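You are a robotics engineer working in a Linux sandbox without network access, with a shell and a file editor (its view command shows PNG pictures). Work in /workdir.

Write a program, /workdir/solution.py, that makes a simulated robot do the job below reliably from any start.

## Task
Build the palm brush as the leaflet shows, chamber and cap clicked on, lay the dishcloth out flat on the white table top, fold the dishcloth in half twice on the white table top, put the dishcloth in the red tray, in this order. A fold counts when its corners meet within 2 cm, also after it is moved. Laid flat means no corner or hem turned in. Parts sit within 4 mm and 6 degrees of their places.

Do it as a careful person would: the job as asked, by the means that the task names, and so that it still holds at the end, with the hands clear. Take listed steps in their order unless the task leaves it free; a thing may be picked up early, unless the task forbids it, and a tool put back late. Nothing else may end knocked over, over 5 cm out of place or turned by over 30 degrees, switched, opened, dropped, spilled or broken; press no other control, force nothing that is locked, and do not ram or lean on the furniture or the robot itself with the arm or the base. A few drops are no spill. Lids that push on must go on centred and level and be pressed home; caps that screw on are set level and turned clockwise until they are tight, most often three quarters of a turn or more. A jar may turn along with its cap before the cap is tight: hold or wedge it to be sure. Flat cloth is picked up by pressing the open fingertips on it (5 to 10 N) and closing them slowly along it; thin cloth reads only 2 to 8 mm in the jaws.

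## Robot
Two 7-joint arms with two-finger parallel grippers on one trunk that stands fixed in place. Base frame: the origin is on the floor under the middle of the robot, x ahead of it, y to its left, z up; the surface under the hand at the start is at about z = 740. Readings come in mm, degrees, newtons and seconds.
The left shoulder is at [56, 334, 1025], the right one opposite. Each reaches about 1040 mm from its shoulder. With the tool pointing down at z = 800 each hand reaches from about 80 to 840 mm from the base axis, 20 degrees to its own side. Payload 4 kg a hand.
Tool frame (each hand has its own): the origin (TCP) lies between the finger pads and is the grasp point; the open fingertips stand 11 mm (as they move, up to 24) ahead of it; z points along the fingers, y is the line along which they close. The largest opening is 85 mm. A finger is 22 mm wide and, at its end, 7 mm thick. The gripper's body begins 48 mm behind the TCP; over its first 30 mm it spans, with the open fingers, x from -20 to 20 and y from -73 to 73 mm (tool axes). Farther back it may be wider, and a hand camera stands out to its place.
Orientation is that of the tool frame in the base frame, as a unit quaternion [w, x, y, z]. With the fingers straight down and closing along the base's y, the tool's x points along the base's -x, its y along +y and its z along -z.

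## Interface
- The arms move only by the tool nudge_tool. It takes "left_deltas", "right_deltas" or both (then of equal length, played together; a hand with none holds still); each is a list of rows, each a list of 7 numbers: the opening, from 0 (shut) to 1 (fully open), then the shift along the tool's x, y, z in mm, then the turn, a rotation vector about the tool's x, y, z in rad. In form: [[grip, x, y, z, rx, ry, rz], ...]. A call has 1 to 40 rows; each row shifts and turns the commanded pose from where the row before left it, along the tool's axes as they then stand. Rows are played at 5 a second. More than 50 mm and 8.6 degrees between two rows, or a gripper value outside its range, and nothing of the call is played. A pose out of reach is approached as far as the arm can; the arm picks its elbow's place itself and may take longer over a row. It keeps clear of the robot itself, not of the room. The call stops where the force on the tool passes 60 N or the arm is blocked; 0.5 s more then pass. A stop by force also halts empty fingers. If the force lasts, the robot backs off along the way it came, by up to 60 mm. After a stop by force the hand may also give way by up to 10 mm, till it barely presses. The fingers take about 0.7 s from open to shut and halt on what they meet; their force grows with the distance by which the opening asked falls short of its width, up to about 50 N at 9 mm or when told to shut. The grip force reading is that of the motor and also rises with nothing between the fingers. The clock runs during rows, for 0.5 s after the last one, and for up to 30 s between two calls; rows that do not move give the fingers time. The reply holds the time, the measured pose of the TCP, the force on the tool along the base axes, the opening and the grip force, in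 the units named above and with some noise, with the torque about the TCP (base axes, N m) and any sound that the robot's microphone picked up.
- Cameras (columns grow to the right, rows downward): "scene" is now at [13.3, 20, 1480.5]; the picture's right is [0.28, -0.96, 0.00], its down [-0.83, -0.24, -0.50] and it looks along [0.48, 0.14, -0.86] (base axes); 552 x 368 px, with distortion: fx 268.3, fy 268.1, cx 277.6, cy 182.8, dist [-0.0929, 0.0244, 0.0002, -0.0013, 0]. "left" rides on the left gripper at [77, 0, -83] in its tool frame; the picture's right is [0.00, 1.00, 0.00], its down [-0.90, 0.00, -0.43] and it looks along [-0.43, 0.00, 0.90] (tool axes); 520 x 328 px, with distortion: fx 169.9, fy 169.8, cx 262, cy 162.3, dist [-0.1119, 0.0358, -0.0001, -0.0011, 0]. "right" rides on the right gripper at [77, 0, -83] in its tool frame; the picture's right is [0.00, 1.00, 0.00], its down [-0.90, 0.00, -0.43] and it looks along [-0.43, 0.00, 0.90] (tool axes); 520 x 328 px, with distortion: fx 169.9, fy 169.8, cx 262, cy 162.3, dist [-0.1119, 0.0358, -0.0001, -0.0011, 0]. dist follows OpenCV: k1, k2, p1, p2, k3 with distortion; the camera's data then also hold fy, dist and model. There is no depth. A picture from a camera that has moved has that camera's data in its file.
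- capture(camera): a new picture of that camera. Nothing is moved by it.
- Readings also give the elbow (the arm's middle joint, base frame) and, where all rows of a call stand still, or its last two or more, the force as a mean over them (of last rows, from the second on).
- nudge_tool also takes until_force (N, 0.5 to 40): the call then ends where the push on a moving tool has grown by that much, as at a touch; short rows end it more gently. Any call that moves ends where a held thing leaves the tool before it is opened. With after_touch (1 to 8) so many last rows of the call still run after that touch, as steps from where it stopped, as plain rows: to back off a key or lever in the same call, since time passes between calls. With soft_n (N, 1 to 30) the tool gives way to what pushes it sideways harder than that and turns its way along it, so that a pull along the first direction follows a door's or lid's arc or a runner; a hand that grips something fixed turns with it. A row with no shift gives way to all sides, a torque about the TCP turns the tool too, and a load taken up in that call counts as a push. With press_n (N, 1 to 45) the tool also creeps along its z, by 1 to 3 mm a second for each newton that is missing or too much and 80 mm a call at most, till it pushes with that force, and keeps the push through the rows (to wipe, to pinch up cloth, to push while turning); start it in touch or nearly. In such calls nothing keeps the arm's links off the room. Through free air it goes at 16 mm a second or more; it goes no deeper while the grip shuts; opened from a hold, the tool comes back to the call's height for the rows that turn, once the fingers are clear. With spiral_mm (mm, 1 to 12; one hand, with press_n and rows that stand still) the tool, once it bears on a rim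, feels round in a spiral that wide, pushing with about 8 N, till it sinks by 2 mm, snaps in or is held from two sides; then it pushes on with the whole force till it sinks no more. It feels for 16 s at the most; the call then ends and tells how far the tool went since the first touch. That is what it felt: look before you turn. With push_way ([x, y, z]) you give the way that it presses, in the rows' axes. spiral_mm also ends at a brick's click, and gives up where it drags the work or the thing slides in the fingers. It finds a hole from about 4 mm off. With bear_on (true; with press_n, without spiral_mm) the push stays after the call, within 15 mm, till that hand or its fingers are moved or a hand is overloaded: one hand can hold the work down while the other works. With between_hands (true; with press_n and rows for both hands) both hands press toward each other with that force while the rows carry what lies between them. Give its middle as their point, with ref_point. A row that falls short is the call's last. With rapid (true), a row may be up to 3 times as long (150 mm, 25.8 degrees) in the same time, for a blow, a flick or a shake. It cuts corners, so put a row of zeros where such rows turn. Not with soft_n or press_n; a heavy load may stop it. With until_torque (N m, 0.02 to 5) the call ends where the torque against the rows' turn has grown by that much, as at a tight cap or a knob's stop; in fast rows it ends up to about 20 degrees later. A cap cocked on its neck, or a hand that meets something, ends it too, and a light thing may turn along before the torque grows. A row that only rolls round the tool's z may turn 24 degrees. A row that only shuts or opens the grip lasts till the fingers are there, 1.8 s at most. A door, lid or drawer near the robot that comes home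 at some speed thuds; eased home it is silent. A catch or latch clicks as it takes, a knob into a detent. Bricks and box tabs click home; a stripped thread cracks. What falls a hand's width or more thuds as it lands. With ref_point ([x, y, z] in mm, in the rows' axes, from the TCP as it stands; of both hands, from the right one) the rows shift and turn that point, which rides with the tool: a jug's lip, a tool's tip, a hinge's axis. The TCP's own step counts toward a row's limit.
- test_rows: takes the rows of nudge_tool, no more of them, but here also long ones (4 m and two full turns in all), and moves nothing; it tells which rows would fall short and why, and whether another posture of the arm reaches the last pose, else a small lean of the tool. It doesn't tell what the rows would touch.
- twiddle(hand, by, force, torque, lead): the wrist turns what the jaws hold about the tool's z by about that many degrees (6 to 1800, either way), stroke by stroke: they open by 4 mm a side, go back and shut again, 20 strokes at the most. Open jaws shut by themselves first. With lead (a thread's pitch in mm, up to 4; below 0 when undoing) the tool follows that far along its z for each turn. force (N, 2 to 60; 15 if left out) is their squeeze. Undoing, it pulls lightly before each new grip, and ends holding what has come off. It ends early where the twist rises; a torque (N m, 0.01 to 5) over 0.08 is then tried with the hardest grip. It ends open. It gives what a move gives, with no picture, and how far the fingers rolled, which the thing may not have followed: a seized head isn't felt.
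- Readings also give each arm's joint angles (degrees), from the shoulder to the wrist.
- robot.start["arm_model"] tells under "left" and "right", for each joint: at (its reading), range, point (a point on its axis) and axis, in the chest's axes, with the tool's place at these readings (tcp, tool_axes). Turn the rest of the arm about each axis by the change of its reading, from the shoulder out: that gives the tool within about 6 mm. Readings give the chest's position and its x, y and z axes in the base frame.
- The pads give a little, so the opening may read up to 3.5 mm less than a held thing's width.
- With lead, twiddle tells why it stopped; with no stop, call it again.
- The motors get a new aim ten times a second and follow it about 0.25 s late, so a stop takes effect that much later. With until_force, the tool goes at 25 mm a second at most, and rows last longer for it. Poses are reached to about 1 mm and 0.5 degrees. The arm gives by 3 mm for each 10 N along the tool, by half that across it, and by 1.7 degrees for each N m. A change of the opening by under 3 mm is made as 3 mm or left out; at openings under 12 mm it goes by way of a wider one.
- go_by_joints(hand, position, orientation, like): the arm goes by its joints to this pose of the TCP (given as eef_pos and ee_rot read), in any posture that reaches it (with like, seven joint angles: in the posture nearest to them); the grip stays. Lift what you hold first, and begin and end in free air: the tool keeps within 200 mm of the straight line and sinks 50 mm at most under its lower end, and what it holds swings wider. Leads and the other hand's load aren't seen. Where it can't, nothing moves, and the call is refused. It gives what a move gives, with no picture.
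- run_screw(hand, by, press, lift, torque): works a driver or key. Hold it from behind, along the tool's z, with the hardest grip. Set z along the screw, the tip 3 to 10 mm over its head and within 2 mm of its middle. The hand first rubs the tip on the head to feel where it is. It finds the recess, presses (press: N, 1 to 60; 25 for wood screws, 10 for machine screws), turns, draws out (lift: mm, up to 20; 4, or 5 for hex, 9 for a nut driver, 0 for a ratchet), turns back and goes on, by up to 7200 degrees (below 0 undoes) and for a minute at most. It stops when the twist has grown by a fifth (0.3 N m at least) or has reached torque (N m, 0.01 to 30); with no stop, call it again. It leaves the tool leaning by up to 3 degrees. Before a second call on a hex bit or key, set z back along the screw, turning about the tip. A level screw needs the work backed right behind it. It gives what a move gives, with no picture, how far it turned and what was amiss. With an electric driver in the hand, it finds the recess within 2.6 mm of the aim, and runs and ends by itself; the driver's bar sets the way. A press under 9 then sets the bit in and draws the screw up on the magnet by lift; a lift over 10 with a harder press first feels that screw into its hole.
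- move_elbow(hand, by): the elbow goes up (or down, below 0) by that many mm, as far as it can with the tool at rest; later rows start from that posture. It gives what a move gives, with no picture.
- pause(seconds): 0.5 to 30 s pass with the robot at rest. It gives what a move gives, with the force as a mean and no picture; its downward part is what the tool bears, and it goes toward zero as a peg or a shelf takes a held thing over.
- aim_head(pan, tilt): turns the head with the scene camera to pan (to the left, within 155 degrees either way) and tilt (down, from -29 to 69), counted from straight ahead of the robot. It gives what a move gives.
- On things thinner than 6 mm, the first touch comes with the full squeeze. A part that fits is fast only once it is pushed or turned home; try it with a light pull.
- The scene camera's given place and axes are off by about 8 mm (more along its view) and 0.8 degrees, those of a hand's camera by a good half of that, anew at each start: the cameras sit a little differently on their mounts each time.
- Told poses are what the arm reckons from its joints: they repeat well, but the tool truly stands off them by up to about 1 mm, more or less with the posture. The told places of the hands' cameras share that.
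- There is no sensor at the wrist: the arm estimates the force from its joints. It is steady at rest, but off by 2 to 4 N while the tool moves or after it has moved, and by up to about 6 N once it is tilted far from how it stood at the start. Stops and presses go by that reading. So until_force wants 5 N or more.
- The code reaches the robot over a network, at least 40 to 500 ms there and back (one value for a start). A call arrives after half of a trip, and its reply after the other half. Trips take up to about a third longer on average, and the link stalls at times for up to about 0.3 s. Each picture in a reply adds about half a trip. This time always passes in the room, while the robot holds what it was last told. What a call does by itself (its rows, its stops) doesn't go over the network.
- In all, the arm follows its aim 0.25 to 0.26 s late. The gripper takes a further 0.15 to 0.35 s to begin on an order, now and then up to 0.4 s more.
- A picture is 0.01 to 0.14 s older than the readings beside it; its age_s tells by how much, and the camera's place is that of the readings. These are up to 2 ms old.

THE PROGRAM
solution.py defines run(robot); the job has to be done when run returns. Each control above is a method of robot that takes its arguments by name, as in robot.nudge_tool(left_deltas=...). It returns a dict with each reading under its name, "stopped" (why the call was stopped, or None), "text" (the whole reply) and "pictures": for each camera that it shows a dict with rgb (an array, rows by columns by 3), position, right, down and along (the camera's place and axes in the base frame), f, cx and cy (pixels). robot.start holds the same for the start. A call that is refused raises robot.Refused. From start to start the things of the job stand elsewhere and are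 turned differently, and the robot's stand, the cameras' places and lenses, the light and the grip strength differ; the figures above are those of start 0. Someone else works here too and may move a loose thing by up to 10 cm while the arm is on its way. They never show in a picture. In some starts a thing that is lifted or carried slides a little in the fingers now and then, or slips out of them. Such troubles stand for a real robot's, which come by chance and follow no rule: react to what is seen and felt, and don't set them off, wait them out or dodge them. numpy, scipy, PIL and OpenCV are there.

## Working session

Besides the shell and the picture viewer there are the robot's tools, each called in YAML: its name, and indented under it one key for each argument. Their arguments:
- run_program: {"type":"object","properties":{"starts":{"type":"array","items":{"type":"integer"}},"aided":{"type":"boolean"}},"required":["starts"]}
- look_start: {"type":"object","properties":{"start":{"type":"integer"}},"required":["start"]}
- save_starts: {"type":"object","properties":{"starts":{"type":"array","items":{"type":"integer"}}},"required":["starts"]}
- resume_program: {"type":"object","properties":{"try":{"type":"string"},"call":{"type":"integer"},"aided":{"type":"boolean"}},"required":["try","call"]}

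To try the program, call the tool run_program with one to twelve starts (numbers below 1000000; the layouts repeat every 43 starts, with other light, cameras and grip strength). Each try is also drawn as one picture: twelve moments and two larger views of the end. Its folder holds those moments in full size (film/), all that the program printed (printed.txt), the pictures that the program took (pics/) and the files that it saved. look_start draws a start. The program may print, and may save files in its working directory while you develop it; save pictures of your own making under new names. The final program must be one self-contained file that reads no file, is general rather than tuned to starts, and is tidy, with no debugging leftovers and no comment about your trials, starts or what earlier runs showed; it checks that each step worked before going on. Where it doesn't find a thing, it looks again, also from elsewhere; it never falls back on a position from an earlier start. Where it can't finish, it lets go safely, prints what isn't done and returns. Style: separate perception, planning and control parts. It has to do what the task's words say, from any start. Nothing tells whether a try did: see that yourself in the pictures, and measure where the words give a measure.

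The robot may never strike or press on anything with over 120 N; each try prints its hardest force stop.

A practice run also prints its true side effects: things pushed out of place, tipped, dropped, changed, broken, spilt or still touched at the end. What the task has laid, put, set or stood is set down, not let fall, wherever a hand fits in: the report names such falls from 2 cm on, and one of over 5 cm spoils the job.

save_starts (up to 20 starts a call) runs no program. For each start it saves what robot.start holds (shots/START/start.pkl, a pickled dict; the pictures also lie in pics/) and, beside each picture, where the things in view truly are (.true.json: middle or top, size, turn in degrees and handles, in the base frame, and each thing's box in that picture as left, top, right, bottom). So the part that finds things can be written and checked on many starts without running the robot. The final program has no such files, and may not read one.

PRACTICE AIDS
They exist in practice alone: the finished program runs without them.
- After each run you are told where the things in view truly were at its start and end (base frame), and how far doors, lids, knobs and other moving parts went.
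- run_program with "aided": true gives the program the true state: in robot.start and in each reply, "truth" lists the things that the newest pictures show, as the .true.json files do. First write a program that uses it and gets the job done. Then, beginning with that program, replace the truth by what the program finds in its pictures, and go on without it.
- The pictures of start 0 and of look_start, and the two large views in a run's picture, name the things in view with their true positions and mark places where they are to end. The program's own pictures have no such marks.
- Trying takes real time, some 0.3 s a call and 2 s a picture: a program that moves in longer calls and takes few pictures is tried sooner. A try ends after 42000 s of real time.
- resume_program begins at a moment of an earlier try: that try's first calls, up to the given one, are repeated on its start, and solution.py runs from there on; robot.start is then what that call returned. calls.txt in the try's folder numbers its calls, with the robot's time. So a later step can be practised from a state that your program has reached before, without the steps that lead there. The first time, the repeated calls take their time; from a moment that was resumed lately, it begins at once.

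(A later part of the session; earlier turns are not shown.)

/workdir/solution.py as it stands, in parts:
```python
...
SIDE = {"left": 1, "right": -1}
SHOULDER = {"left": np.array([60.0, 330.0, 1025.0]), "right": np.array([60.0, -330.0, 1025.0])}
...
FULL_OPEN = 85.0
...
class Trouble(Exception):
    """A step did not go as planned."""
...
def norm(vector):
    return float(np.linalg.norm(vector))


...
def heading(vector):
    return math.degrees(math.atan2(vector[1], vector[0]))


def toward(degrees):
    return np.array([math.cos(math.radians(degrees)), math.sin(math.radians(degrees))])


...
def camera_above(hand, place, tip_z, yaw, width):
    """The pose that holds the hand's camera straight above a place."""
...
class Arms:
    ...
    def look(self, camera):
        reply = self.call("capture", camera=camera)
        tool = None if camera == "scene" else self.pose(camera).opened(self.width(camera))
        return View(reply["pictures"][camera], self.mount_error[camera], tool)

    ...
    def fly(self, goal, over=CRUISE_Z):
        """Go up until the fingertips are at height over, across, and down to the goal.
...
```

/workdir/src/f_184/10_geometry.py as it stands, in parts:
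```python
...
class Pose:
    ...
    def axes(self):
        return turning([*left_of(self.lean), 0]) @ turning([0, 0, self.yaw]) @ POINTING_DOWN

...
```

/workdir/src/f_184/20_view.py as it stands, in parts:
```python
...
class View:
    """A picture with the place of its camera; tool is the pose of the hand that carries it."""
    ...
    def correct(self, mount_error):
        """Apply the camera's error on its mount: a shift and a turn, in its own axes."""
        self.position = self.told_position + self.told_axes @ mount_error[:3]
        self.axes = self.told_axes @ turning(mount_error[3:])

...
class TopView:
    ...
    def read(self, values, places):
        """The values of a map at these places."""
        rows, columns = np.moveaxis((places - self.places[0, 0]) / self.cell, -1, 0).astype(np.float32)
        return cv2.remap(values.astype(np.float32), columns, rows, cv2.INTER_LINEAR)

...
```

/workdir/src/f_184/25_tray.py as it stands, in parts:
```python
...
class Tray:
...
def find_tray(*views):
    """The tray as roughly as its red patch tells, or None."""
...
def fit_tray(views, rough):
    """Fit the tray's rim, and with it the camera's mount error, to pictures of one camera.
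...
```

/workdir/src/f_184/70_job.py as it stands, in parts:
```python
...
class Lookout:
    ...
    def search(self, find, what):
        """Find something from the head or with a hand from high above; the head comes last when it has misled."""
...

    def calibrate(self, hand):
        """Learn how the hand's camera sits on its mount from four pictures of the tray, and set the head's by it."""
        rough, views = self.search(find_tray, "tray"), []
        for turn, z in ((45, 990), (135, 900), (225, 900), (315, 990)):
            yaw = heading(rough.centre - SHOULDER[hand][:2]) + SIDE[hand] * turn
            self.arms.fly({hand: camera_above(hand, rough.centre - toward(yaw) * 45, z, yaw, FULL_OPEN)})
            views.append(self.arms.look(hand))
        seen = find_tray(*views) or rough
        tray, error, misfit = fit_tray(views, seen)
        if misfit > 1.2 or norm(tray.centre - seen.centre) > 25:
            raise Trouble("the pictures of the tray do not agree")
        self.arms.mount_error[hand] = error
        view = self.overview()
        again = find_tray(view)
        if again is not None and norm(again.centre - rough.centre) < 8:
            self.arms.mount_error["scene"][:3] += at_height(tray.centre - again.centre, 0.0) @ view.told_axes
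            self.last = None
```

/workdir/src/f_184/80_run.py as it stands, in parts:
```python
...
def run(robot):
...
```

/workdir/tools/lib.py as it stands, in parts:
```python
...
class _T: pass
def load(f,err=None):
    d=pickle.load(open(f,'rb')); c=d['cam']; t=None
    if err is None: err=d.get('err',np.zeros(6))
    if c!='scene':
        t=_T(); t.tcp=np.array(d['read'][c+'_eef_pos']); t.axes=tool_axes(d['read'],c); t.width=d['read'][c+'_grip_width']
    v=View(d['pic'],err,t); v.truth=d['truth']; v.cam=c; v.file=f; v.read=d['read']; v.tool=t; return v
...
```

View /workdir/v/a.png

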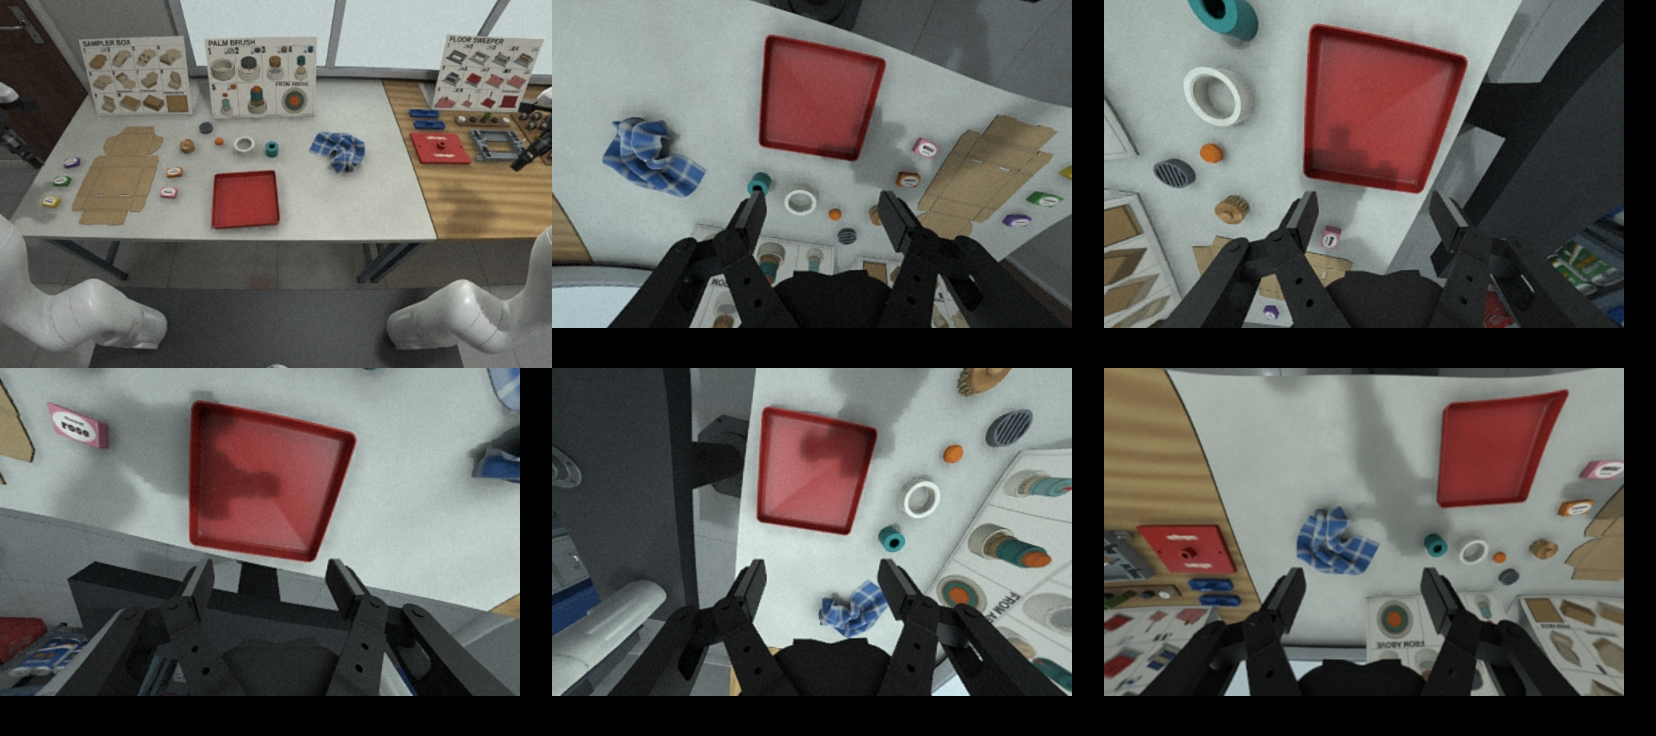

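```bash
cd /workdir && cat > tools/cal.py <<'P'
"""replay the tray calibration on the pics/ of runs"""
import sys,json,os
exec(open('/workdir/tools/lib.py').read())
from PIL import Image
CAM=np.array([[0,1,0],[-0.90,0,-0.43],[-0.43,0,0.90]],float).T
CAM=Rotation.from_matrix(CAM).as_matrix()
def pic(f):
    d=json.load(open(f[:-4]+'.json')); d['rgb']=np.array(Image.open(f).convert('RGB')); t=None
    if 'scene' not in f:
        A=Rotation.from_matrix(np.array([d['right'],d['down'],d['along']]).T).as_matrix()
        t=_T(); t.axes=A@CAM.T; t.tcp=np.array(d['position'])-t.axes@[77,0,-83]; t.width=85.
    return View(d,np.zeros(6),t)
def sets(run,hand):
    fs=[f for f in sorted(glob.glob(f'{run}/pics/*_{hand}.png')) if '/000_' not in f]
    return fs
P
python - <<'P'
exec(open('/workdir/tools/cal.py').read())
fs=sets('/workdir/runs/184_start1081','left')
for k in range(3):
    vs=[pic(f) for f in fs[4*k:4*k+4]]
    seen=find_tray(*vs); print('seen',seen,[find_tray(v) for v in vs])
    print(fit_tray(vs,seen or Tray(np.array([446.,104]),-85)))
print(find_tray(pic('/workdir/runs/184_start1081/pics/004_scene.png')))
P
```

```text
seen Tray(centre=array([445.74, 103.72]), yaw=4.9697418212890625) [Tray(centre=array([445.18, 108.52]), yaw=5.194427490234375), Tray(centre=array([441.07, 105.69]), yaw=5.194427490234375), Tray(centre=array([445.3 ,  99.64]), yaw=5.3558197021484375), Tray(centre=array([450.39, 101.32]), yaw=4.9697418212890625)]
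(Tray(centre=array([445.12, 103.77]), yaw=np.float64(95.74420919561135)), array([-2.47,  1.79, -8.35,  0.07, -0.14, -0.63]), 1.3357676794110538)
seen Tray(centre=array([445.  , 104.66]), yaw=5.0796051025390625) [Tray(centre=array([444.09, 109.46]), yaw=4.8990936279296875), Tray(centre=array([440.28, 106.18]), yaw=5.2900848388671875), Tray(centre=array([444.85, 100.17]), yaw=5.194427490234375), Tray(centre=array([449.76, 102.41]), yaw=5.0796051025390625)]
(Tray(centre=array([444.37, 104.71]), yaw=np.float64(94.99476395885387)), array([-2.93,  1.83, -9.29,  0.02, -0.33,  0.06]), 1.5775671236133273)
seen Tray(centre=array([444.39, 105.17]), yaw=5.194427490234375) [Tray(centre=array([443.72, 109.74]), yaw=4.9697418212890625), Tray(centre=array([439.5, 106.5]), yaw=5.194427490234375), Tray(centre=array([444.55, 100.41]), yaw=5.194427490234375), Tray(centre=array([449.43, 102.6 ]), yaw=4.9697418212890625)]
(Tray(centre=array([443.82, 105.13]), yaw=np.float64(95.11612623475513)), array([-3.62,  2.87, -9.16,  0.19, -0.15, -0.09]), 1.5396092697698995)
Tray(centre=array([455.08, 104.05]), yaw=4.763648986816406)
```

```bash
cd /workdir && cat > /tmp/c1.py <<'P'
exec(open('/workdir/tools/cal.py').read())
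from multiprocessing import Pool
def one(run):
    out=[]
    for hand in ('left','right'):
        fs=sets(run,hand)[:4]
        if len(fs)<4: continue
        try:
            vs=[pic(f) for f in fs]; seen=find_tray(*vs)
            t,e,m=fit_tray(vs,seen); out.append((run.split('/')[-1],hand,round(m,2),e.round(1),[json.load(open(f[:-4]+'.json'))['age_s'] for f in fs]))
        except Exception as x: out.append((run,hand,99,repr(x),0))
    return out
runs=[r for n in (159,160,167,168,170,171,181,182,184) for r in sorted(glob.glob(f'/workdir/runs/{n}_*'))]
with Pool(8) as p: R=sum(p.map(one,runs),[])
R.sort(key=lambda r:-r[2])
for r in R[:14]: print(*r)
print(len(R),np.percentile([r[2] for r in R],[10,50,90,95]))
print(np.std([r[3] for r in R if r[2]<9],axis=0))
P
nproc; time python /tmp/c1.py
```

```text
2
184_start1081 left 1.34 [-2.5  1.8 -8.4  0.1 -0.1 -0.6] [0.041, 0.04, 0.038, 0.03]
182_start1075 left 0.78 [-5.  -0.6  8.1 -0.4 -0.3  1.3] [0.105, 0.121, 0.135, 0.118]
160_start1015 left 0.73 [-0.3 -0.7 -1.1  0.2 -0.1  0. ] [0.018, 0.031, 0.044, 0.014]
160_start1017 right 0.72 [-2.1 -0.2  0.4 -0.3  0.2  0. ] [0.095, 0.085, 0.098, 0.088]
167_start1025 right 0.7 [-5.8  0.7 -4.  -0.1  0.  -0. ] [0.098, 0.08, 0.096, 0.078]
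160_start1021 right 0.69 [-6.4 -0.8  1.3  0.4  0.3  0.2] [0.029, 0.031, 0.023, 0.034]
170_start1043 right 0.68 [-0.   1.6  6.1 -0.4  0.2  0.1] [0.123, 0.1, 0.119, 0.119]
160_start1014 right 0.67 [-3.4  2.1  4.  -0.1  0.6  1. ] [0.047, 0.028, 0.019, 0.031]
181_start1068 right 0.63 [ 0.4 -4.8 -5.8 -0.4  0.  -0.1] [0.045, 0.044, 0.018, 0.031]
167_start1030 right 0.62 [-4.4  4.  -1.3 -0.1  0.1  0.2] [0.02, 0.023, 0.025, 0.045]
168_start1035 right 0.6 [-1.   2.4 -0.7 -0.6  0.7  0.3] [0.034, 0.042, 0.026, 0.017]
159_start1006 left 0.59 [ 2.7 -1.6 -3.2 -0.1 -0.  -0.1] [0.069, 0.079, 0.066, 0.089]
159_start1008 right 0.59 [-2.2  4.5 -0.6 -0.1  0.1 -0. ] [0.028, 0.037, 0.045, 0.053]
168_start1038 right 0.59 [-1.8  3.2  2.  -0.   0.6  0. ] [0.092, 0.098, 0.104, 0.11]
165 [0.4  0.49 0.57 0.63]
[2.96 2.71 5.2  0.3  0.28 0.18]
real	0m23.955s
user	0m45.362s
sys	0m1.442s
```

```bash
cd /workdir && cat > /tmp/c2.py <<'P'
exec(open('/workdir/tools/cal.py').read())
_ls=least_squares
def least_squares(f,g,**k):
    r=_ls(f,g,**k); res=f(r.x,*k['args'])[9:]; n=np.cumsum([0]+[e[1].sum() for e in k['args'][0]])
    print('  nfev',r.nfev,'status',r.status,'cost %.1f'%r.cost,r.x,[ (int(b-a),round(float(np.percentile(np.abs(res[a:b]),90)),2)) for a,b in zip(n,n[1:]) if b>a])
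    global last; last=(res,n)
    return r
for run,k in (('184_start1081',0),('184_start1081',1),('182_start1075',0)):
    fs=sets('/workdir/runs/'+run,'left')
    vs=[pic(f) for f in fs[4*k:4*k+4]]
    print(run,[v.told_position for v in vs]); print(fit_tray(vs,find_tray(*vs)))
    res,n=last
    for a,b in zip(n,n[1:]): print(res[a:b][::3].round(1))
P
python /tmp/c2.py
```

```text
184_start1081 [array([ 411.3,   93. , 1084.5]), array([467.2,  61.8, 995.4]), array([497.9, 116.9, 994.9]), array([ 443.6,  147.9, 1084.5])]
  nfev 15 status 0 cost 542.4 [446.17 106.53   5.26  -7.71  -8.64  -2.94  17.37   0.27   0.71   0.27] [(68, 10.54), (61, 8.94), (60, 8.14), (68, 14.24)]
  nfev 15 status 0 cost 41.5 [446.4  104.22   5.83  -2.23  -7.21   0.42   8.18   1.05   0.78  -0.1 ] [(34, 2.66), (32, 2.3), (30, 1.66), (17, 0.68)]
  nfev 12 status 2 cost 11.4 [445.71 104.12   5.23   0.09  -3.97   0.92  -1.8    0.46  -0.02   0.04] [(34, 0.77), (33, 0.74), (32, 0.64), (34, 0.68)]
  nfev 15 status 0 cost 48.9 [444.92 103.59  95.25  -1.2   -0.81   3.48  -7.64   0.36  -0.53  -0.36] [(68, 1.19), (58, 1.75), (62, 0.98), (68, 1.56)]
  nfev 5 status 2 cost 53.5 [445.13 103.75  95.74  -1.38  -2.49   1.8   -8.24   0.08  -0.14  -0.62] [(68, 1.45), (67, 1.12), (66, 1.2), (68, 1.62)]
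  nfev 4 status 2 cost 53.9 [445.12 103.77  95.74  -1.39  -2.47   1.79  -8.35   0.07  -0.14  -0.63] [(68, 1.47), (67, 1.14), (66, 1.24), (68, 1.67)]
(Tray(centre=array([445.12, 103.77]), yaw=np.float64(95.74420919561135)), array([-2.47,  1.79, -8.35,  0.07, -0.14, -0.63]), 1.3357676794110538)
[ 0.6  0.8  1.1  1.5  1.2  1.5  0.1 -0.7 -0.5  0.1 -0.1 -0.8 -1.1 -0.8 -1.2 -1.2 -1.7 -1.3 -0.6 -0.1 -0.2 -0.2 -0.2]
[-0.4 -0.5  0.1  0.1  0.1 -0.  -1.4 -1.2 -1.3 -0.9 -1.1 -0.2  0.3  0.3  0.6  0.1 -0.7  0.8  0.8  0.7  0.3 -0.2  0.1]
[-0.2 -0.  -0.2 -0.1 -0.8 -1.1 -0.  -0.  -0.2 -0.2  0.1  1.2  1.3  1.   1.3  1.3  1.2  0.3  0.1 -0.  -0.4  0.2]
[-0.2 -0.3  0.7 -0.1  0.5  0.4  2.1  1.7  1.7  1.5  1.2  0.8  0.5  0.3  0.7  0.3  0.5 -2.  -1.1 -1.  -0.8 -0.9 -0.7]
184_start1081 [array([ 413.7,   91.5, 1083.2]), array([467.1,  62. , 994.9]), array([498. , 116.5, 994.5]), array([ 443.4,  147.9, 1083.9])]
  nfev 15 status 0 cost 544.5 [444.64 108.08   5.25  -6.43  -5.84  -1.79  10.33   0.22   0.11   0.18] [(68, 11.86), (61, 7.71), (60, 6.7), (68, 14.46)]
  nfev 15 status 0 cost 12.1 [444.96 105.08   5.27   0.67  -5.98   1.65  -4.13   0.38   0.26   0.09] [(34, 1.05), (33, 0.54), (32, 0.74), (34, 0.73)]
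  nfev 10 status 2 cost 93.3 [449.77 104.94   5.48   0.15  -2.32  -0.39  -3.58   0.16  -0.23  -0.47] [(51, 1.07), (34, 0.99), (47, 10.31), (34, 1.08)]
  nfev 15 status 0 cost 52.6 [444.25 104.38  94.92  -1.17  -1.66   3.51  -8.08   0.32  -0.54  -0.01] [(68, 1.46), (58, 1.94), (63, 1.01), (68, 1.43)]
  nfev 5 status 2 cost 60.0 [444.39 104.69  95.    -1.26  -2.96   1.84  -9.19   0.02  -0.32   0.07] [(68, 1.66), (67, 1.23), (65, 1.37), (68, 1.66)]
  nfev 5 status 2 cost 60.6 [444.37 104.71  94.99  -1.27  -2.93   1.83  -9.29   0.02  -0.33   0.06] [(68, 1.65), (67, 1.23), (66, 1.41), (68, 1.67)]
(Tray(centre=array([444.37, 104.71]), yaw=np.float64(94.99476395885387)), array([-2.93,  1.83, -9.29,  0.02, -0.33,  0.06]), 1.5775671236133273)
[ 0.6  1.1  1.1  1.5  1.4  1.2 -0.9 -0.8 -0.2  0.1 -0.7 -0.5 -1.4 -1.4 -1.7 -2.  -1.5 -1.4 -0.8 -0.4  0.1 -0.   0.3]
[-0.2 -0.2 -0.1  0.1  0.  -0.3 -1.4 -1.  -0.9 -1.3 -1.2  0.1  0.1  0.9  0.4  0.1 -0.1  1.1  0.7  0.7  0.2 -0.2 -0.1]
[-0.1 -0.  -0.2 -0.6 -0.9 -1.4 -0.1  0.2 -0.2 -0.1  0.2  1.4  1.3  1.7  1.7  1.1  0.6  0.4 -0.  -0.3 -0.5 -0.1]
[-0.2  0.7 -0.1  0.8  0.1  0.4  1.3  1.8  1.8  1.6  0.9  1.4  0.3  0.2  0.6  0.4  0.3 -1.8 -1.7 -1.3 -1.2 -0.7 -0.4]
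182_start1075 [array([ 360.6,  108.9, 1084.2]), array([415.7,  75.1, 994.2]), array([449.5, 128.6, 994.1]), array([ 394.6,  163.9, 1083.8])]
  nfev 15 status 0 cost 22.1 [409.89 114.53  83.99  -1.13  -5.35  -1.02   8.21  -0.43  -0.2    1.29] [(68, 0.65), (54, 0.55), (58, 0.66), (68, 0.78)]
  nfev 5 status 2 cost 24.7 [409.82 114.52  83.92  -1.26  -5.05  -0.63   8.17  -0.37  -0.26   1.31] [(68, 0.78), (62, 0.64), (62, 0.61), (68, 0.96)]
  nfev 4 status 2 cost 25.0 [409.81 114.53  83.95  -1.27  -5.05  -0.64   8.12  -0.38  -0.25   1.27] [(68, 0.8), (63, 0.65), (63, 0.64), (68, 0.96)]
  nfev 15 status 2 cost 522.5 [411.22 118.52 175.82  -5.53 -14.28  -0.7   24.35   0.1    1.86   0.25] [(68, 10.49), (57, 6.75), (54, 10.03), (68, 13.02)]
  nfev 15 status 0 cost 60.6 [416.84 114.64 175.93   0.3  -10.79   1.11  15.25   0.21   1.28  -0.22] [(41, 13.8), (27, 0.75), (47, 0.65), (46, 0.48)]
  nfev 10 status 2 cost 21.1 [419.39 113.76 174.93   0.39  -4.6   -1.66  13.77  -0.28  -0.06   0.31] [(51, 0.86), (45, 0.55), (49, 0.42), (51, 1.11)]
(Tray(centre=array([409.81, 114.53]), yaw=np.float64(83.95077119313399)), array([-5.05, -0.64,  8.12, -0.38, -0.25,  1.27]), 0.7766310069511083)
[-0.1 -0.   0.1 -0.1 -0.3 -0.7  0.1  0.  -0.1  0.3  0.4  0.4 -0.4 -0.6 -0.5 -0.7 -0.8]
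[ 0.6  0.2  0.3  0.3 -0.6 -0.2 -0.1 -0.  -0.1 -0.3 -0.2 -0.2 -0.2 -0.3 -0.2]
[ 0.1  0.5  0.3  0.1  0.3 -3.2 -0.5 -0.3 -0.1  0.2 -0.4  0.2  0.2  0.3  0.   0.2 -0.3]
[-0.2 -0.2 -0.3 -0.1 -0.4 -0.4 -0.3  0.1  0.3  0.1  0.3  0.4  1.3  1.   1.1  1.1  0.8]
```

```bash
cd /workdir && sed -i 's/if misfit > 1.2 or norm/if misfit > 3.0 or norm/' f/70_job.py && cat > /tmp/c3.py <<'P'
exec(open('/workdir/tools/cal.py').read())
# what a tray moved between the pictures does to the misfit and to the mount error
for run in ('184_start1082','182_start1070'):
    fs=sets('/workdir/runs/'+run,'left')[:4]
    vs=[pic(f) for f in fs]; t0,e0,m0=fit_tray(vs,find_tray(*vs))
    for d in (3,6,10,20,50):
        for n in (1,2,3):
            vs=[pic(f) for f in fs]
            for v in vs[:n]: v.told_position=v.told_position+np.array([.8,.6,0])*d; v.correct(np.zeros(6))
            seen=find_tray(*vs) or t0
            t,e,m=fit_tray(vs,seen); print(run,d,n,round(m,2),(e-e0).round(1))
P
python /tmp/c3.py; grep -n "raise Trouble" f/*.py | cut -c1-170
```

```text
184_start1082 3 1 1.39 [-0.1  3.2  0.6  0.7 -0.1  0.2]
184_start1082 3 2 1.36 [ 2.1 -1.3 -0.4 -0.  -0.7  1. ]
184_start1082 3 3 1.07 [ 1.3  4.4  0.3  0.9 -0.5  1.1]
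184_start1082 6 1 2.5 [ 0.8  5.4  1.1  1.2 -0.3 -0. ]
184_start1082 6 2 2.41 [ 9.7 -1.3 -0.8  0.  -4.3  8.2]
184_start1082 6 3 2.03 [ 2.1  9.3  1.2  1.9 -0.5  0.9]
184_start1082 10 1 1.86 [-10.4   6.9   0.5   0.8   7.  -16.4]
184_start1082 10 2 3.64 [10.8 -1.5 -1.4  0.2 -4.7  9.1]
184_start1082 10 3 3.16 [ 3.7 15.6  2.6  3.2 -0.4  0.2]
184_start1082 20 1 0.55 [-29.7  11.1   5.7   0.   17.  -35.3]
184_start1082 20 2 inf [ 1.2 -7.3 -3.6 -0.  -3.7  7.8]
184_start1082 20 3 inf [-24.5   8.6  10.1   0.3  15.  -32.1]
184_start1082 50 1 inf [ 1.  -0.3 -0.2 -0.1 -0.2  0. ]
184_start1082 50 2 inf [ 2.2  1.   0.2  0.1 -0.4 -0.1]
184_start1082 50 3 inf [ 16.2 -13.4  -7.   -0.1  -0.2  -0.1]
182_start1070 3 1 1.21 [-1.4  2.5  1.1  0.6  0.2 -0.1]
182_start1070 3 2 1.22 [ 0.8 -1.  -0.3 -0.  -0.2  0.2]
182_start1070 3 3 1.01 [-0.   4.6  1.4  0.9 -0.2  0.9]
182_start1070 6 1 2.19 [-1.9  4.3  2.   1.   0.3 -0.2]
182_start1070 6 2 2.3 [ 1.7 -2.7 -0.7 -0.1 -0.4  0.6]
182_start1070 6 3 2.04 [-0.1 10.   3.4  2.1 -0.3  1.7]
182_start1070 10 1 1.39 [-24.2  10.5   4.2   0.8  14.  -29.1]
182_start1070 10 2 3.52 [ 8.4 -2.5 -0.7  0.  -4.1  8.3]
182_start1070 10 3 2.97 [-0.3 17.3  6.4  3.6 -0.2  2.1]
182_start1070 20 1 inf [-2.2 -8.7 -3.3 -0.2 -2.5  6.3]
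182_start1070 20 2 inf [  7.2  -2.4 -16.3   0.1   0.1  -0.3]
182_start1070 20 3 inf [ 3.4 23.8 14.1  6.1 -0.5  0.1]
182_start1070 50 1 inf [ 0.4 -0.  -0.2 -0.  -0.1  0. ]
182_start1070 50 2 inf [ 0.1  0.1 -0.3  0.  -0.   0.1]
182_start1070 50 3 inf [  4.8 -11.1  18.2   1.5   2.7 -13.7]
f/50_reach.py:21:    raise Trouble(f"the {hand} hand cannot reach there")
f/52_brushplan.py:34:        raise Trouble(f"neither hand reaches both the {part.name} and its place")
f/52_brushplan.py:46:    raise Trouble("the brush is out of reach")
f/52_brushplan.py:62:        raise Trouble(f"the {part.name} is out of reach")
f/54_clothplan.py:344:        raise Trouble("there is no room to take the cloth off the tray")
f/60_control.py:19:            raise Trouble(f"the robot refused: {refusal}") from refusal
f/60_control.py:112:            raise Trouble(f"a move ended early ({reason})")
f/62_fingers.py:54:            raise Trouble("a hand holds too little of the cloth")
f/70_job.py:18:    raise Trouble(f"could not {what}")
f/70_job.py:54:        raise Trouble(f"the {what} is not to be seen")
f/70_job.py:67:        raise Trouble(f"the {part.name} is not to be seen")
f/70_job.py:79:            raise Trouble("the pictures of the tray do not agree")
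f/72_brush.py:36:            raise Trouble(f"the {part.name} had fallen over")
f/72_brush.py:92:        raise Trouble(f"the {part.name} is not where it was seen")
f/72_brush.py:103:            raise Trouble(f"the fingers missed the {part.name}")
f/72_brush.py:112:            raise Trouble(f"the {part.name} slipped out of the fingers")
f/72_brush.py:120:            raise Trouble(f"the {part.name} {'did not go in' if arms.holds(hand) else 'slipped onto the brush'}")
f/72_brush.py:142:        raise Trouble(f"the {part.name} did not click")
f/72_brush.py:158:            raise Trouble("the brush is not where it was seen")
f/72_brush.py:166:            raise Trouble(f"the brush stood {norm(dish - brush):.1f} mm off the middle")
f/72_brush.py:197:        raise Trouble("the drain grid sits askew in the dish")
f/74_cloth.py:29:        raise Trouble("the dishcloth does not come to lie as it should")
f/74_cloth.py:63:            raise Trouble("its edges are not to be seen")
f/74_cloth.py:71:            raise Trouble("the tray is not to be seen")
f/74_cloth.py:94:        raise Trouble("the cloth is not wholly in view")
f/74_cloth.py:105:            raise Trouble("the cloth has been moved")
f/74_cloth.py:231:            raise Trouble("a hand got too little of the cloth's end")
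f/74_cloth.py:288:        raise Trouble("the tray does not stay in its place")
```

```bash
cd /workdir && python - <<'P'
p='f/70_job.py'; s=open(p).read()
i=s.index('    def calibrate(self, hand):'); j=s.index('        self.arms.mount_error[hand] = error')
s=s[:i]+'''    def study_tray(self, hand, rough):
        """Fit the tray to four pictures from the hand; return it, the camera's mount error and the misfit."""
        views = []
        for turn, z in ((45, 990), (135, 900), (225, 900), (315, 990)):
            yaw = heading(rough.centre - SHOULDER[hand][:2]) + SIDE[hand] * turn
            self.arms.fly({hand: camera_above(hand, rough.centre - toward(yaw) * 45, z, yaw, FULL_OPEN)})
            views.append(self.arms.look(hand))
        seen = find_tray(*views) or rough
        tray, error, misfit = fit_tray(views, seen)
        if misfit > 3 or norm(error[3:]) > 3 or norm(tray.centre - seen.centre) > 25:
            raise Trouble("the pictures of the tray do not agree")
        return tray, error, misfit

    def calibrate(self, hand):
        """Learn from the tray how the hand's camera sits on its mount, and set the head's camera by it."""
        rough = self.search(find_tray, "tray")
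        tray, error, misfit = self.study_tray(hand, rough)
        if misfit > 1:  # the tray may have been nudged between the pictures
            tray, error, _ = self.study_tray(hand, rough)
'''+s[j:]
open(p,'w').write(s)
P
./mk && awk 'length>120' solution.py | wc -l; cp -r f src/f_185; cp solution.py src/solution_185.py
```

```text
0
```

run_program:
  starts: [1081,1083]

```text
start 1081: the program ran to its end; ended at 775 s after 354 calls; force stops 0; side effects: none; picture: runs/185_start1081/film.png
truly, at the start (base frame, mm): drip dish middle [670.0, 124.0, 756.0], turned -28.0 degrees; drain grid middle [777.0, 288.0, 748.0], turned 8.0 degrees; bristle head middle [672.0, 340.0, 758.0], turned 23.0 degrees; soap chamber middle [653.0, 22.0, 759.0], turned -91.0 degrees; push cap middle [701.0, 224.0, 750.0], turned 121.0 degrees; dishcloth middle [645.0, -237.0, 761.0], its own corners [[599.0, -199.0, 741.0], [610.0, -298.0, 741.0], [732.0, -310.0, 741.0], [660.0, -114.0, 741.0]], 33% lying open; white table top top [710.0, 200.0, 740.0], turned 90.0 degrees; set tray top [446.0, 104.0, 744.0], turned -85.0 degrees; rose soap middle [470.0, 365.0, 749.0], turned -95.0 degrees; sandal soap middle [555.0, 365.0, 749.0], turned -81.0 degrees; red tray middle [446.0, 104.0, 754.0], turned -85.0 degrees; sampler box right front ear middle [432.0, 464.0, 741.0], turned to -0.0 degrees (shut 90.0, open 0.0); sampler box right side middle [522.0, 464.0, 741.0], turned to -0.0 degrees (shut 90.0, open 0.0); sampler box right back ear middle [611.0, 464.0, 741.0], turned to 0.0 degrees (shut 90.0, open 0.0); sampler box right lid wing middle [698.0, 475.0, 741.0], turned to 0.0 degrees (shut 90.0, open 0.0); sampler box front wall middle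 [433.0, 570.0, 741.0], turned to -0.0 degrees (shut 90.0, open 0.0)
truly, at the end (base frame, mm): drip dish middle [666.0, 125.0, 756.0], turned -29.0 degrees; bristle head middle [668.0, 126.0, 782.0], turned 122.0 degrees; soap chamber middle [668.0, 126.0, 812.0], turned -85.0 degrees; push cap middle [668.0, 126.0, 835.0], turned 21.0 degrees; dishcloth middle [449.0, 98.0, 748.0], its own corners [[501.0, 174.0, 748.0], [519.0, 176.0, 745.0], [520.0, 174.0, 746.0], [503.0, 172.0, 747.0]], 26% lying open; white table top top [710.0, 200.0, 740.0], turned 90.0 degrees; set tray top [447.0, 103.0, 744.0], turned -85.0 degrees; sampler box inner wall middle [377.0, 570.0, 741.0], turned to -0.0 degrees (shut 90.0, open 0.0); sampler box wall top middle [405.0, 570.0, 741.0], turned to -0.0 degrees (shut 90.0, open 0.0); sampler box front wall middle [433.0, 570.0, 741.0], turned to -0.0 degrees (shut 90.0, open 0.0); sampler box left front ear middle [432.0, 676.0, 741.0], turned to -0.0 degrees (shut 90.0, open 0.0); sampler box middle [522.0, 570.0, 741.0], turned -90.0 degrees; sampler box right front ear middle [432.0, 464.0, 741.0], turned to -0.0 degrees (shut 90.0, open 0.0); sampler box left side middle [522.0, 676.0, 741.0], turned to -0.0 degrees (shut 90.0, open 0.0); lemon soap middle [430.0, 775.0, 749.0], turned -102.0 degrees; sampler box right side middle [522.0, 464.0, 741.0], turned to -0.0 degrees (shut 90.0, open 0.0)
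truly, parts that move: sampler box right front ear turns from 90 (shut) to 0 (open) degrees: -0 at the start, -0 to -0 on the way, -0 at the end; sampler box right side turns from 90 (shut) to 0 (open) degrees: -0 at the start, -0 to -0 on the way, -0 at the end; sampler box right back ear turns from 90 (shut) to 0 (open) degrees: 0 at the start, 0 to 0 on the way, 0 at the end; sampler box right lid wing turns from 90 (shut) to 0 (open) degrees: 0 at the start, 0 to 0 on the way, 0 at the end; sampler box front wall turns from 90 (shut) to 0 (open) degrees: -0 at the start, -0 to -0 on the way, -0 at the end; sampler box inner wall turns from 90 (shut) to 0 (open) degrees: -0 at the start, -0 to -0 on the way, -0 at the end; sampler box wall top turns from 90 (shut) to 0 (open) degrees: -0 at the start, -0 to -0 on the way, -0 at the end; sampler box left front ear turns from 90 (shut) to 0 (open) degrees: -0 at the start, -0 to -0 on the way, -0 at the end
fit the drain grid: the drain grid did not go in
The drain grid is in place.
The bristle head is in place.
The soap chamber is in place.
The push cap is in place.
check the brush: the brush stood 2.3 mm off the middle
go on with the dishcloth: a hand got too little of the cloth's end
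The job is done.

start 1083: the program ran to its end; ended at 699 s after 314 calls; force stops 0; side effects: none; picture: runs/185_start1083/film.png
truly, at the start (base frame, mm): drip dish middle [572.0, 84.0, 756.0], turned 46.0 degrees; drain grid middle [724.0, 136.0, 748.0], turned 85.0 degrees; bristle head middle [627.0, -40.0, 758.0], turned -145.0 degrees; soap chamber middle [473.0, -97.0, 759.0], turned -10.0 degrees; push cap middle [602.0, 301.0, 750.0], turned -128.0 degrees; dishcloth middle [569.0, -280.0, 762.0], its own corners [[532.0, -222.0, 741.0], [527.0, -336.0, 746.0], [654.0, -329.0, 741.0], [658.0, -180.0, 754.0]], 25% lying open; white table top top [610.0, 150.0, 740.0], turned 90.0 degrees; set tray top [344.0, 89.0, 744.0], turned -94.0 degrees; sandal soap middle [455.0, 315.0, 749.0], turned -81.0 degrees; rose soap middle [370.0, 315.0, 749.0], turned -95.0 degrees; sampler box right back ear middle [511.0, 414.0, 741.0], turned to 0.0 degrees (shut 90.0, open 0.0); sampler box right side middle [422.0, 414.0, 741.0], turned to -0.0 degrees (shut 90.0, open 0.0); red tray middle [344.0, 89.0, 754.0], turned -94.0 degrees; sampler box right lid wing middle [598.0, 425.0, 741.0], turned to 0.0 degrees (shut 90.0, open 0.0); sampler box right front ear middle [332.0, 414.0, 741.0], turned to -0.0 degrees (shut 90.0, open 0.0); sampler box back wall middle [511.0, 520.0, 741.0], turned to -0.0 degrees (shut 90.0, open 0.0)
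truly, at the end (base frame, mm): drip dish middle [572.0, 84.0, 756.0], turned 46.0 degrees; bristle head middle [571.0, 85.0, 782.0], turned -131.0 degrees; soap chamber middle [571.0, 85.0, 812.0], turned 12.0 degrees; push cap middle [571.0, 85.0, 835.0], turned -150.0 degrees; dishcloth middle [347.0, 82.0, 748.0], its own corners [[413.0, 148.0, 755.0], [417.0, 151.0, 745.0], [420.0, 148.0, 746.0], [418.0, 149.0, 747.0]], 27% lying open; white table top top [610.0, 150.0, 740.0], turned 90.0 degrees; set tray top [344.0, 89.0, 744.0], turned -94.0 degrees; sampler box left side middle [422.0, 626.0, 741.0], turned to -0.0 degrees (shut 90.0, open 0.0); sampler box left front ear middle [332.0, 626.0, 741.0], turned to -0.0 degrees (shut 90.0, open 0.0); sampler box middle [422.0, 520.0, 741.0], turned -90.0 degrees; sampler box front wall middle [333.0, 520.0, 741.0], turned to -0.0 degrees (shut 90.0, open 0.0); neem soap middle [415.0, 725.0, 749.0], turned -88.0 degrees; sampler box wall top middle [305.0, 520.0, 741.0], turned to -0.0 degrees (shut 90.0, open 0.0); lemon soap middle [330.0, 725.0, 749.0], turned -102.0 degrees; sampler box left back ear middle [511.0, 626.0, 741.0], turned to 0.0 degrees (shut 90.0, open 0.0); sampler box inner wall middle [277.0, 520.0, 741.0], turned to -0.0 degrees (shut 90.0, open 0.0)
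truly, parts that move: sampler box right back ear turns from 90 (shut) to 0 (open) degrees: 0 at the start, 0 to 0 on the way, 0 at the end; sampler box right side turns from 90 (shut) to 0 (open) degrees: -0 at the start, -0 to -0 on the way, -0 at the end; sampler box right lid wing turns from 90 (shut) to 0 (open) degrees: 0 at the start, 0 to 0 on the way, 0 at the end; sampler box right front ear turns from 90 (shut) to 0 (open) degrees: -0 at the start, -0 to -0 on the way, -0 at the end; sampler box back wall turns from 90 (shut) to 0 (open) degrees: -0 at the start, -0 to -0 on the way, -0 at the end; sampler box left side turns from 90 (shut) to 0 (open) degrees: -0 at the start, -0 to -0 on the way, -0 at the end; sampler box left front ear turns from 90 (shut) to 0 (open) degrees: -0 at the start, -0 to -0 on the way, -0 at the end; sampler box front wall turns from 90 (shut) to 0 (open) degrees: -0 at the start, -0 to -0 on the way, -0 at the end
The drain grid is in place.
The bristle head is in place.
The soap chamber is in place.
The push cap is in place.
check the brush: the brush stood 2.4 mm off the middle
The job is done.
```

run_program:
  starts: [1084,1085,1086,1087,1088,1089,1090,1091,1092,1093]

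```text
start 1084: the program ran to its end; ended at 651 s after 327 calls; force stops 0; side effects: none; picture: runs/186_start1084/film.png
truly, at the start (base frame, mm): drip dish middle [614.0, -40.0, 756.0], turned 76.0 degrees; drain grid middle [642.0, 222.0, 748.0], turned 97.0 degrees; bristle head middle [611.0, 124.0, 758.0], turned 105.0 degrees; soap chamber middle [739.0, 132.0, 759.0], turned -103.0 degrees; push cap middle [746.0, 49.0, 750.0], turned 151.0 degrees; dishcloth middle [647.0, -297.0, 758.0], its own corners [[606.0, -280.0, 741.0], [617.0, -375.0, 741.0], [792.0, -356.0, 742.0], [681.0, -155.0, 741.0]], 39% lying open; white table top top [660.0, 150.0, 740.0], turned 90.0 degrees; set tray top [396.0, 110.0, 744.0], turned -90.0 degrees; red tray middle [396.0, 110.0, 754.0], turned -90.0 degrees; rose soap middle [420.0, 315.0, 749.0], turned -95.0 degrees; sandal soap middle [505.0, 315.0, 749.0], turned -81.0 degrees; sampler box right side middle [472.0, 414.0, 741.0], turned to -0.0 degrees (shut 90.0, open 0.0); sampler box right front ear middle [382.0, 414.0, 741.0], turned to -0.0 degrees (shut 90.0, open 0.0); sampler box right back ear middle [561.0, 414.0, 741.0], turned to 0.0 degrees (shut 90.0, open 0.0)
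truly, at the end (base frame, mm): drip dish middle [615.0, -40.0, 756.0], turned 76.0 degrees; bristle head middle [615.0, -41.0, 782.0], turned 111.0 degrees; soap chamber middle [615.0, -41.0, 812.0], turned -121.0 degrees; push cap middle [615.0, -41.0, 835.0], turned 140.0 degrees; dishcloth middle [397.0, 104.0, 748.0], its own corners [[464.0, 174.0, 750.0], [466.0, 178.0, 745.0], [466.0, 176.0, 747.0], [463.0, 176.0, 748.0]], 27% lying open; white table top top [660.0, 150.0, 740.0], turned 90.0 degrees; set tray top [396.0, 110.0, 744.0], turned -90.0 degrees; sampler box left front ear middle [382.0, 626.0, 741.0], turned to -0.0 degrees (shut 90.0, open 0.0); sampler box front wall middle [383.0, 520.0, 741.0], turned to -0.0 degrees (shut 90.0, open 0.0); sampler box wall top middle [355.0, 520.0, 741.0], turned to -0.0 degrees (shut 90.0, open 0.0); sampler box left side middle [472.0, 626.0, 741.0], turned to -0.0 degrees (shut 90.0, open 0.0); sampler box inner wall middle [327.0, 520.0, 741.0], turned to -0.0 degrees (shut 90.0, open 0.0); lemon soap middle [380.0, 725.0, 749.0], turned -102.0 degrees; sampler box middle [472.0, 520.0, 741.0], turned -90.0 degrees; neem soap middle [465.0, 725.0, 749.0], turned -88.0 degrees; sampler box left back ear middle [561.0, 626.0, 741.0], turned to 0.0 degrees (shut 90.0, open 0.0)
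truly, parts that move: sampler box right side turns from 90 (shut) to 0 (open) degrees: -0 at the start, -0 to -0 on the way, -0 at the end; sampler box right front ear turns from 90 (shut) to 0 (open) degrees: -0 at the start, -0 to -0 on the way, -0 at the end; sampler box right back ear turns from 90 (shut) to 0 (open) degrees: 0 at the start, 0 to 0 on the way, 0 at the end; sampler box left front ear turns from 90 (shut) to 0 (open) degrees: -0 at the start, -0 to -0 on the way, -0 at the end; sampler box front wall turns from 90 (shut) to 0 (open) degrees: -0 at the start, -0 to -0 on the way, -0 at the end; sampler box left side turns from 90 (shut) to 0 (open) degrees: -0 at the start, -0 to -0 on the way, -0 at the end; sampler box wall top turns from 90 (shut) to 0 (open) degrees: -0 at the start, -0 to -0 on the way, -0 at the end; sampler box inner wall turns from 90 (shut) to 0 (open) degrees: -0 at the start, -0 to -0 on the way, -0 at the end
The drain grid is in place.
fit the bristle head: the fingers missed the bristle head
The bristle head is in place.
The soap chamber is in place.
The push cap is in place.
check the brush: the brush stood 2.5 mm off the middle
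The job is done.

start 1085: the program ran to its end; ended at 560 s after 300 calls; force stops 0; side effects: none; picture: runs/186_start1085/film.png
truly, at the start (base frame, mm): drip dish middle [563.0, -31.0, 756.0], turned -72.0 degrees; drain grid middle [608.0, 271.0, 748.0], turned -67.0 degrees; bristle head middle [622.0, 97.0, 758.0], turned -144.0 degrees; soap chamber middle [508.0, 216.0, 759.0], turned -161.0 degrees; push cap middle [657.0, -18.0, 750.0], turned -118.0 degrees; dishcloth middle [518.0, -223.0, 758.0], its own corners [[465.0, -209.0, 741.0], [515.0, -289.0, 741.0], [638.0, -240.0, 741.0], [522.0, -71.0, 741.0]], 38% lying open; white table top top [610.0, 150.0, 740.0], turned 90.0 degrees; set tray top [343.0, 22.0, 744.0], turned -93.0 degrees; sandal soap middle [455.0, 315.0, 749.0], turned -81.0 degrees; rose soap middle [370.0, 315.0, 749.0], turned -95.0 degrees; sampler box right back ear middle [511.0, 414.0, 741.0], turned to 0.0 degrees (shut 90.0, open 0.0); red tray middle [343.0, 22.0, 754.0], turned -93.0 degrees; sampler box right side middle [422.0, 414.0, 741.0], turned to -0.0 degrees (shut 90.0, open 0.0); sampler box right lid wing middle [598.0, 425.0, 741.0], turned to 0.0 degrees (shut 90.0, open 0.0); sampler box right front ear middle [332.0, 414.0, 741.0], turned to -0.0 degrees (shut 90.0, open 0.0); sampler box back wall middle [511.0, 520.0, 741.0], turned to -0.0 degrees (shut 90.0, open 0.0)
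truly, at the end (base frame, mm): drip dish middle [563.0, -31.0, 756.0], turned -72.0 degrees; bristle head middle [564.0, -29.0, 782.0], turned -156.0 degrees; soap chamber middle [564.0, -29.0, 812.0], turned 178.0 degrees; push cap middle [564.0, -29.0, 835.0], turned -101.0 degrees; dishcloth middle [345.0, 28.0, 748.0], its own corners [[411.0, 97.0, 752.0], [417.0, 100.0, 745.0], [415.0, 96.0, 747.0], [411.0, 100.0, 748.0]], 27% lying open; white table top top [610.0, 150.0, 740.0], turned 90.0 degrees; set tray top [343.0, 22.0, 744.0], turned -93.0 degrees; sampler box left side middle [422.0, 626.0, 741.0], turned to -0.0 degrees (shut 90.0, open 0.0); sampler box left front ear middle [332.0, 626.0, 741.0], turned to -0.0 degrees (shut 90.0, open 0.0); sampler box middle [422.0, 520.0, 741.0], turned -90.0 degrees; sampler box front wall middle [333.0, 520.0, 741.0], turned to -0.0 degrees (shut 90.0, open 0.0); neem soap middle [415.0, 725.0, 749.0], turned -88.0 degrees; sampler box wall top middle [305.0, 520.0, 741.0], turned to -0.0 degrees (shut 90.0, open 0.0); lemon soap middle [330.0, 725.0, 749.0], turned -102.0 degrees; sampler box left back ear middle [511.0, 626.0, 741.0], turned to 0.0 degrees (shut 90.0, open 0.0); sampler box inner wall middle [277.0, 520.0, 741.0], turned to -0.0 degrees (shut 90.0, open 0.0)
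truly, parts that move: sampler box right back ear turns from 90 (shut) to 0 (open) degrees: 0 at the start, 0 to 0 on the way, 0 at the end; sampler box right side turns from 90 (shut) to 0 (open) degrees: -0 at the start, -0 to -0 on the way, -0 at the end; sampler box right lid wing turns from 90 (shut) to 0 (open) degrees: 0 at the start, 0 to 0 on the way, 0 at the end; sampler box right front ear turns from 90 (shut) to 0 (open) degrees: -0 at the start, -0 to -0 on the way, -0 at the end; sampler box back wall turns from 90 (shut) to 0 (open) degrees: -0 at the start, -0 to -0 on the way, -0 at the end; sampler box left side turns from 90 (shut) to 0 (open) degrees: -0 at the start, -0 to -0 on the way, -0 at the end; sampler box left front ear turns from 90 (shut) to 0 (open) degrees: -0 at the start, -0 to -0 on the way, -0 at the end; sampler box front wall turns from 90 (shut) to 0 (open) degrees: -0 at the start, -0 to -0 on the way, -0 at the end
fit the drain grid: the fingers missed the drain grid
The drain grid is in place.
The bristle head is in place.
The soap chamber is in place.
The push cap is in place.
The job is done.

start 1086: the program ran to its end; ended at 655 s after 305 calls; force stops 0; side effects: none; picture: runs/186_start1086/film.png
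truly, at the start (base frame, mm): drip dish middle [494.0, -93.0, 756.0], turned 60.0 degrees; drain grid middle [531.0, 149.0, 748.0], turned 82.0 degrees; bristle head middle [622.0, 153.0, 758.0], turned -47.0 degrees; soap chamber middle [654.0, 9.0, 759.0], turned -167.0 degrees; push cap middle [541.0, 238.0, 750.0], turned -91.0 degrees; dishcloth middle [541.0, -285.0, 760.0], its own corners [[486.0, -238.0, 741.0], [504.0, -342.0, 741.0], [641.0, -360.0, 741.0], [616.0, -161.0, 741.0]], 35% lying open; white table top top [610.0, 150.0, 740.0], turned 90.0 degrees; set tray top [367.0, 141.0, 744.0], turned -88.0 degrees; sandal soap middle [455.0, 315.0, 749.0], turned -81.0 degrees; red tray middle [367.0, 141.0, 754.0], turned -88.0 degrees; rose soap middle [370.0, 315.0, 749.0], turned -95.0 degrees; sampler box right back ear middle [511.0, 414.0, 741.0], turned to 0.0 degrees (shut 90.0, open 0.0); sampler box right side middle [422.0, 414.0, 741.0], turned to -0.0 degrees (shut 90.0, open 0.0); sampler box right lid wing middle [598.0, 425.0, 741.0], turned to 0.0 degrees (shut 90.0, open 0.0); sampler box right front ear middle [332.0, 414.0, 741.0], turned to -0.0 degrees (shut 90.0, open 0.0); sampler box back wall middle [511.0, 520.0, 741.0], turned to -0.0 degrees (shut 90.0, open 0.0)
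truly, at the end (base frame, mm): drip dish middle [494.0, -93.0, 756.0], turned 60.0 degrees; bristle head middle [494.0, -94.0, 782.0], turned -73.0 degrees; soap chamber middle [494.0, -94.0, 812.0], turned 162.0 degrees; push cap middle [494.0, -94.0, 835.0], turned -127.0 degrees; dishcloth middle [371.0, 139.0, 748.0], its own corners [[435.0, 210.0, 749.0], [435.0, 217.0, 745.0], [436.0, 216.0, 746.0], [434.0, 214.0, 748.0]], 26% lying open; white table top top [610.0, 150.0, 740.0], turned 90.0 degrees; set tray top [367.0, 141.0, 744.0], turned -88.0 degrees; sampler box left side middle [422.0, 626.0, 741.0], turned to -0.0 degrees (shut 90.0, open 0.0); sampler box left front ear middle [332.0, 626.0, 741.0], turned to -0.0 degrees (shut 90.0, open 0.0); sampler box middle [422.0, 520.0, 741.0], turned -90.0 degrees; sampler box front wall middle [333.0, 520.0, 741.0], turned to -0.0 degrees (shut 90.0, open 0.0); neem soap middle [415.0, 725.0, 749.0], turned -88.0 degrees; sampler box wall top middle [305.0, 520.0, 741.0], turned to -0.0 degrees (shut 90.0, open 0.0); lemon soap middle [330.0, 725.0, 749.0], turned -102.0 degrees; sampler box left back ear middle [511.0, 626.0, 741.0], turned to 0.0 degrees (shut 90.0, open 0.0); sampler box inner wall middle [277.0, 520.0, 741.0], turned to -0.0 degrees (shut 90.0, open 0.0)
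truly, parts that move: sampler box right back ear turns from 90 (shut) to 0 (open) degrees: 0 at the start, 0 to 0 on the way, 0 at the end; sampler box right side turns from 90 (shut) to 0 (open) degrees: -0 at the start, -0 to -0 on the way, -0 at the end; sampler box right lid wing turns from 90 (shut) to 0 (open) degrees: 0 at the start, 0 to 0 on the way, 0 at the end; sampler box right front ear turns from 90 (shut) to 0 (open) degrees: -0 at the start, -0 to -0 on the way, -0 at the end; sampler box back wall turns from 90 (shut) to 0 (open) degrees: -0 at the start, -0 to -0 on the way, -0 at the end; sampler box left side turns from 90 (shut) to 0 (open) degrees: -0 at the start, -0 to -0 on the way, -0 at the end; sampler box left front ear turns from 90 (shut) to 0 (open) degrees: -0 at the start, -0 to -0 on the way, -0 at the end; sampler box front wall turns from 90 (shut) to 0 (open) degrees: -0 at the start, -0 to -0 on the way, -0 at the end
The drain grid is in place.
The bristle head is in place.
The soap chamber is in place.
The push cap is in place.
check the brush: the brush stood 2.0 mm off the middle
The job is done.

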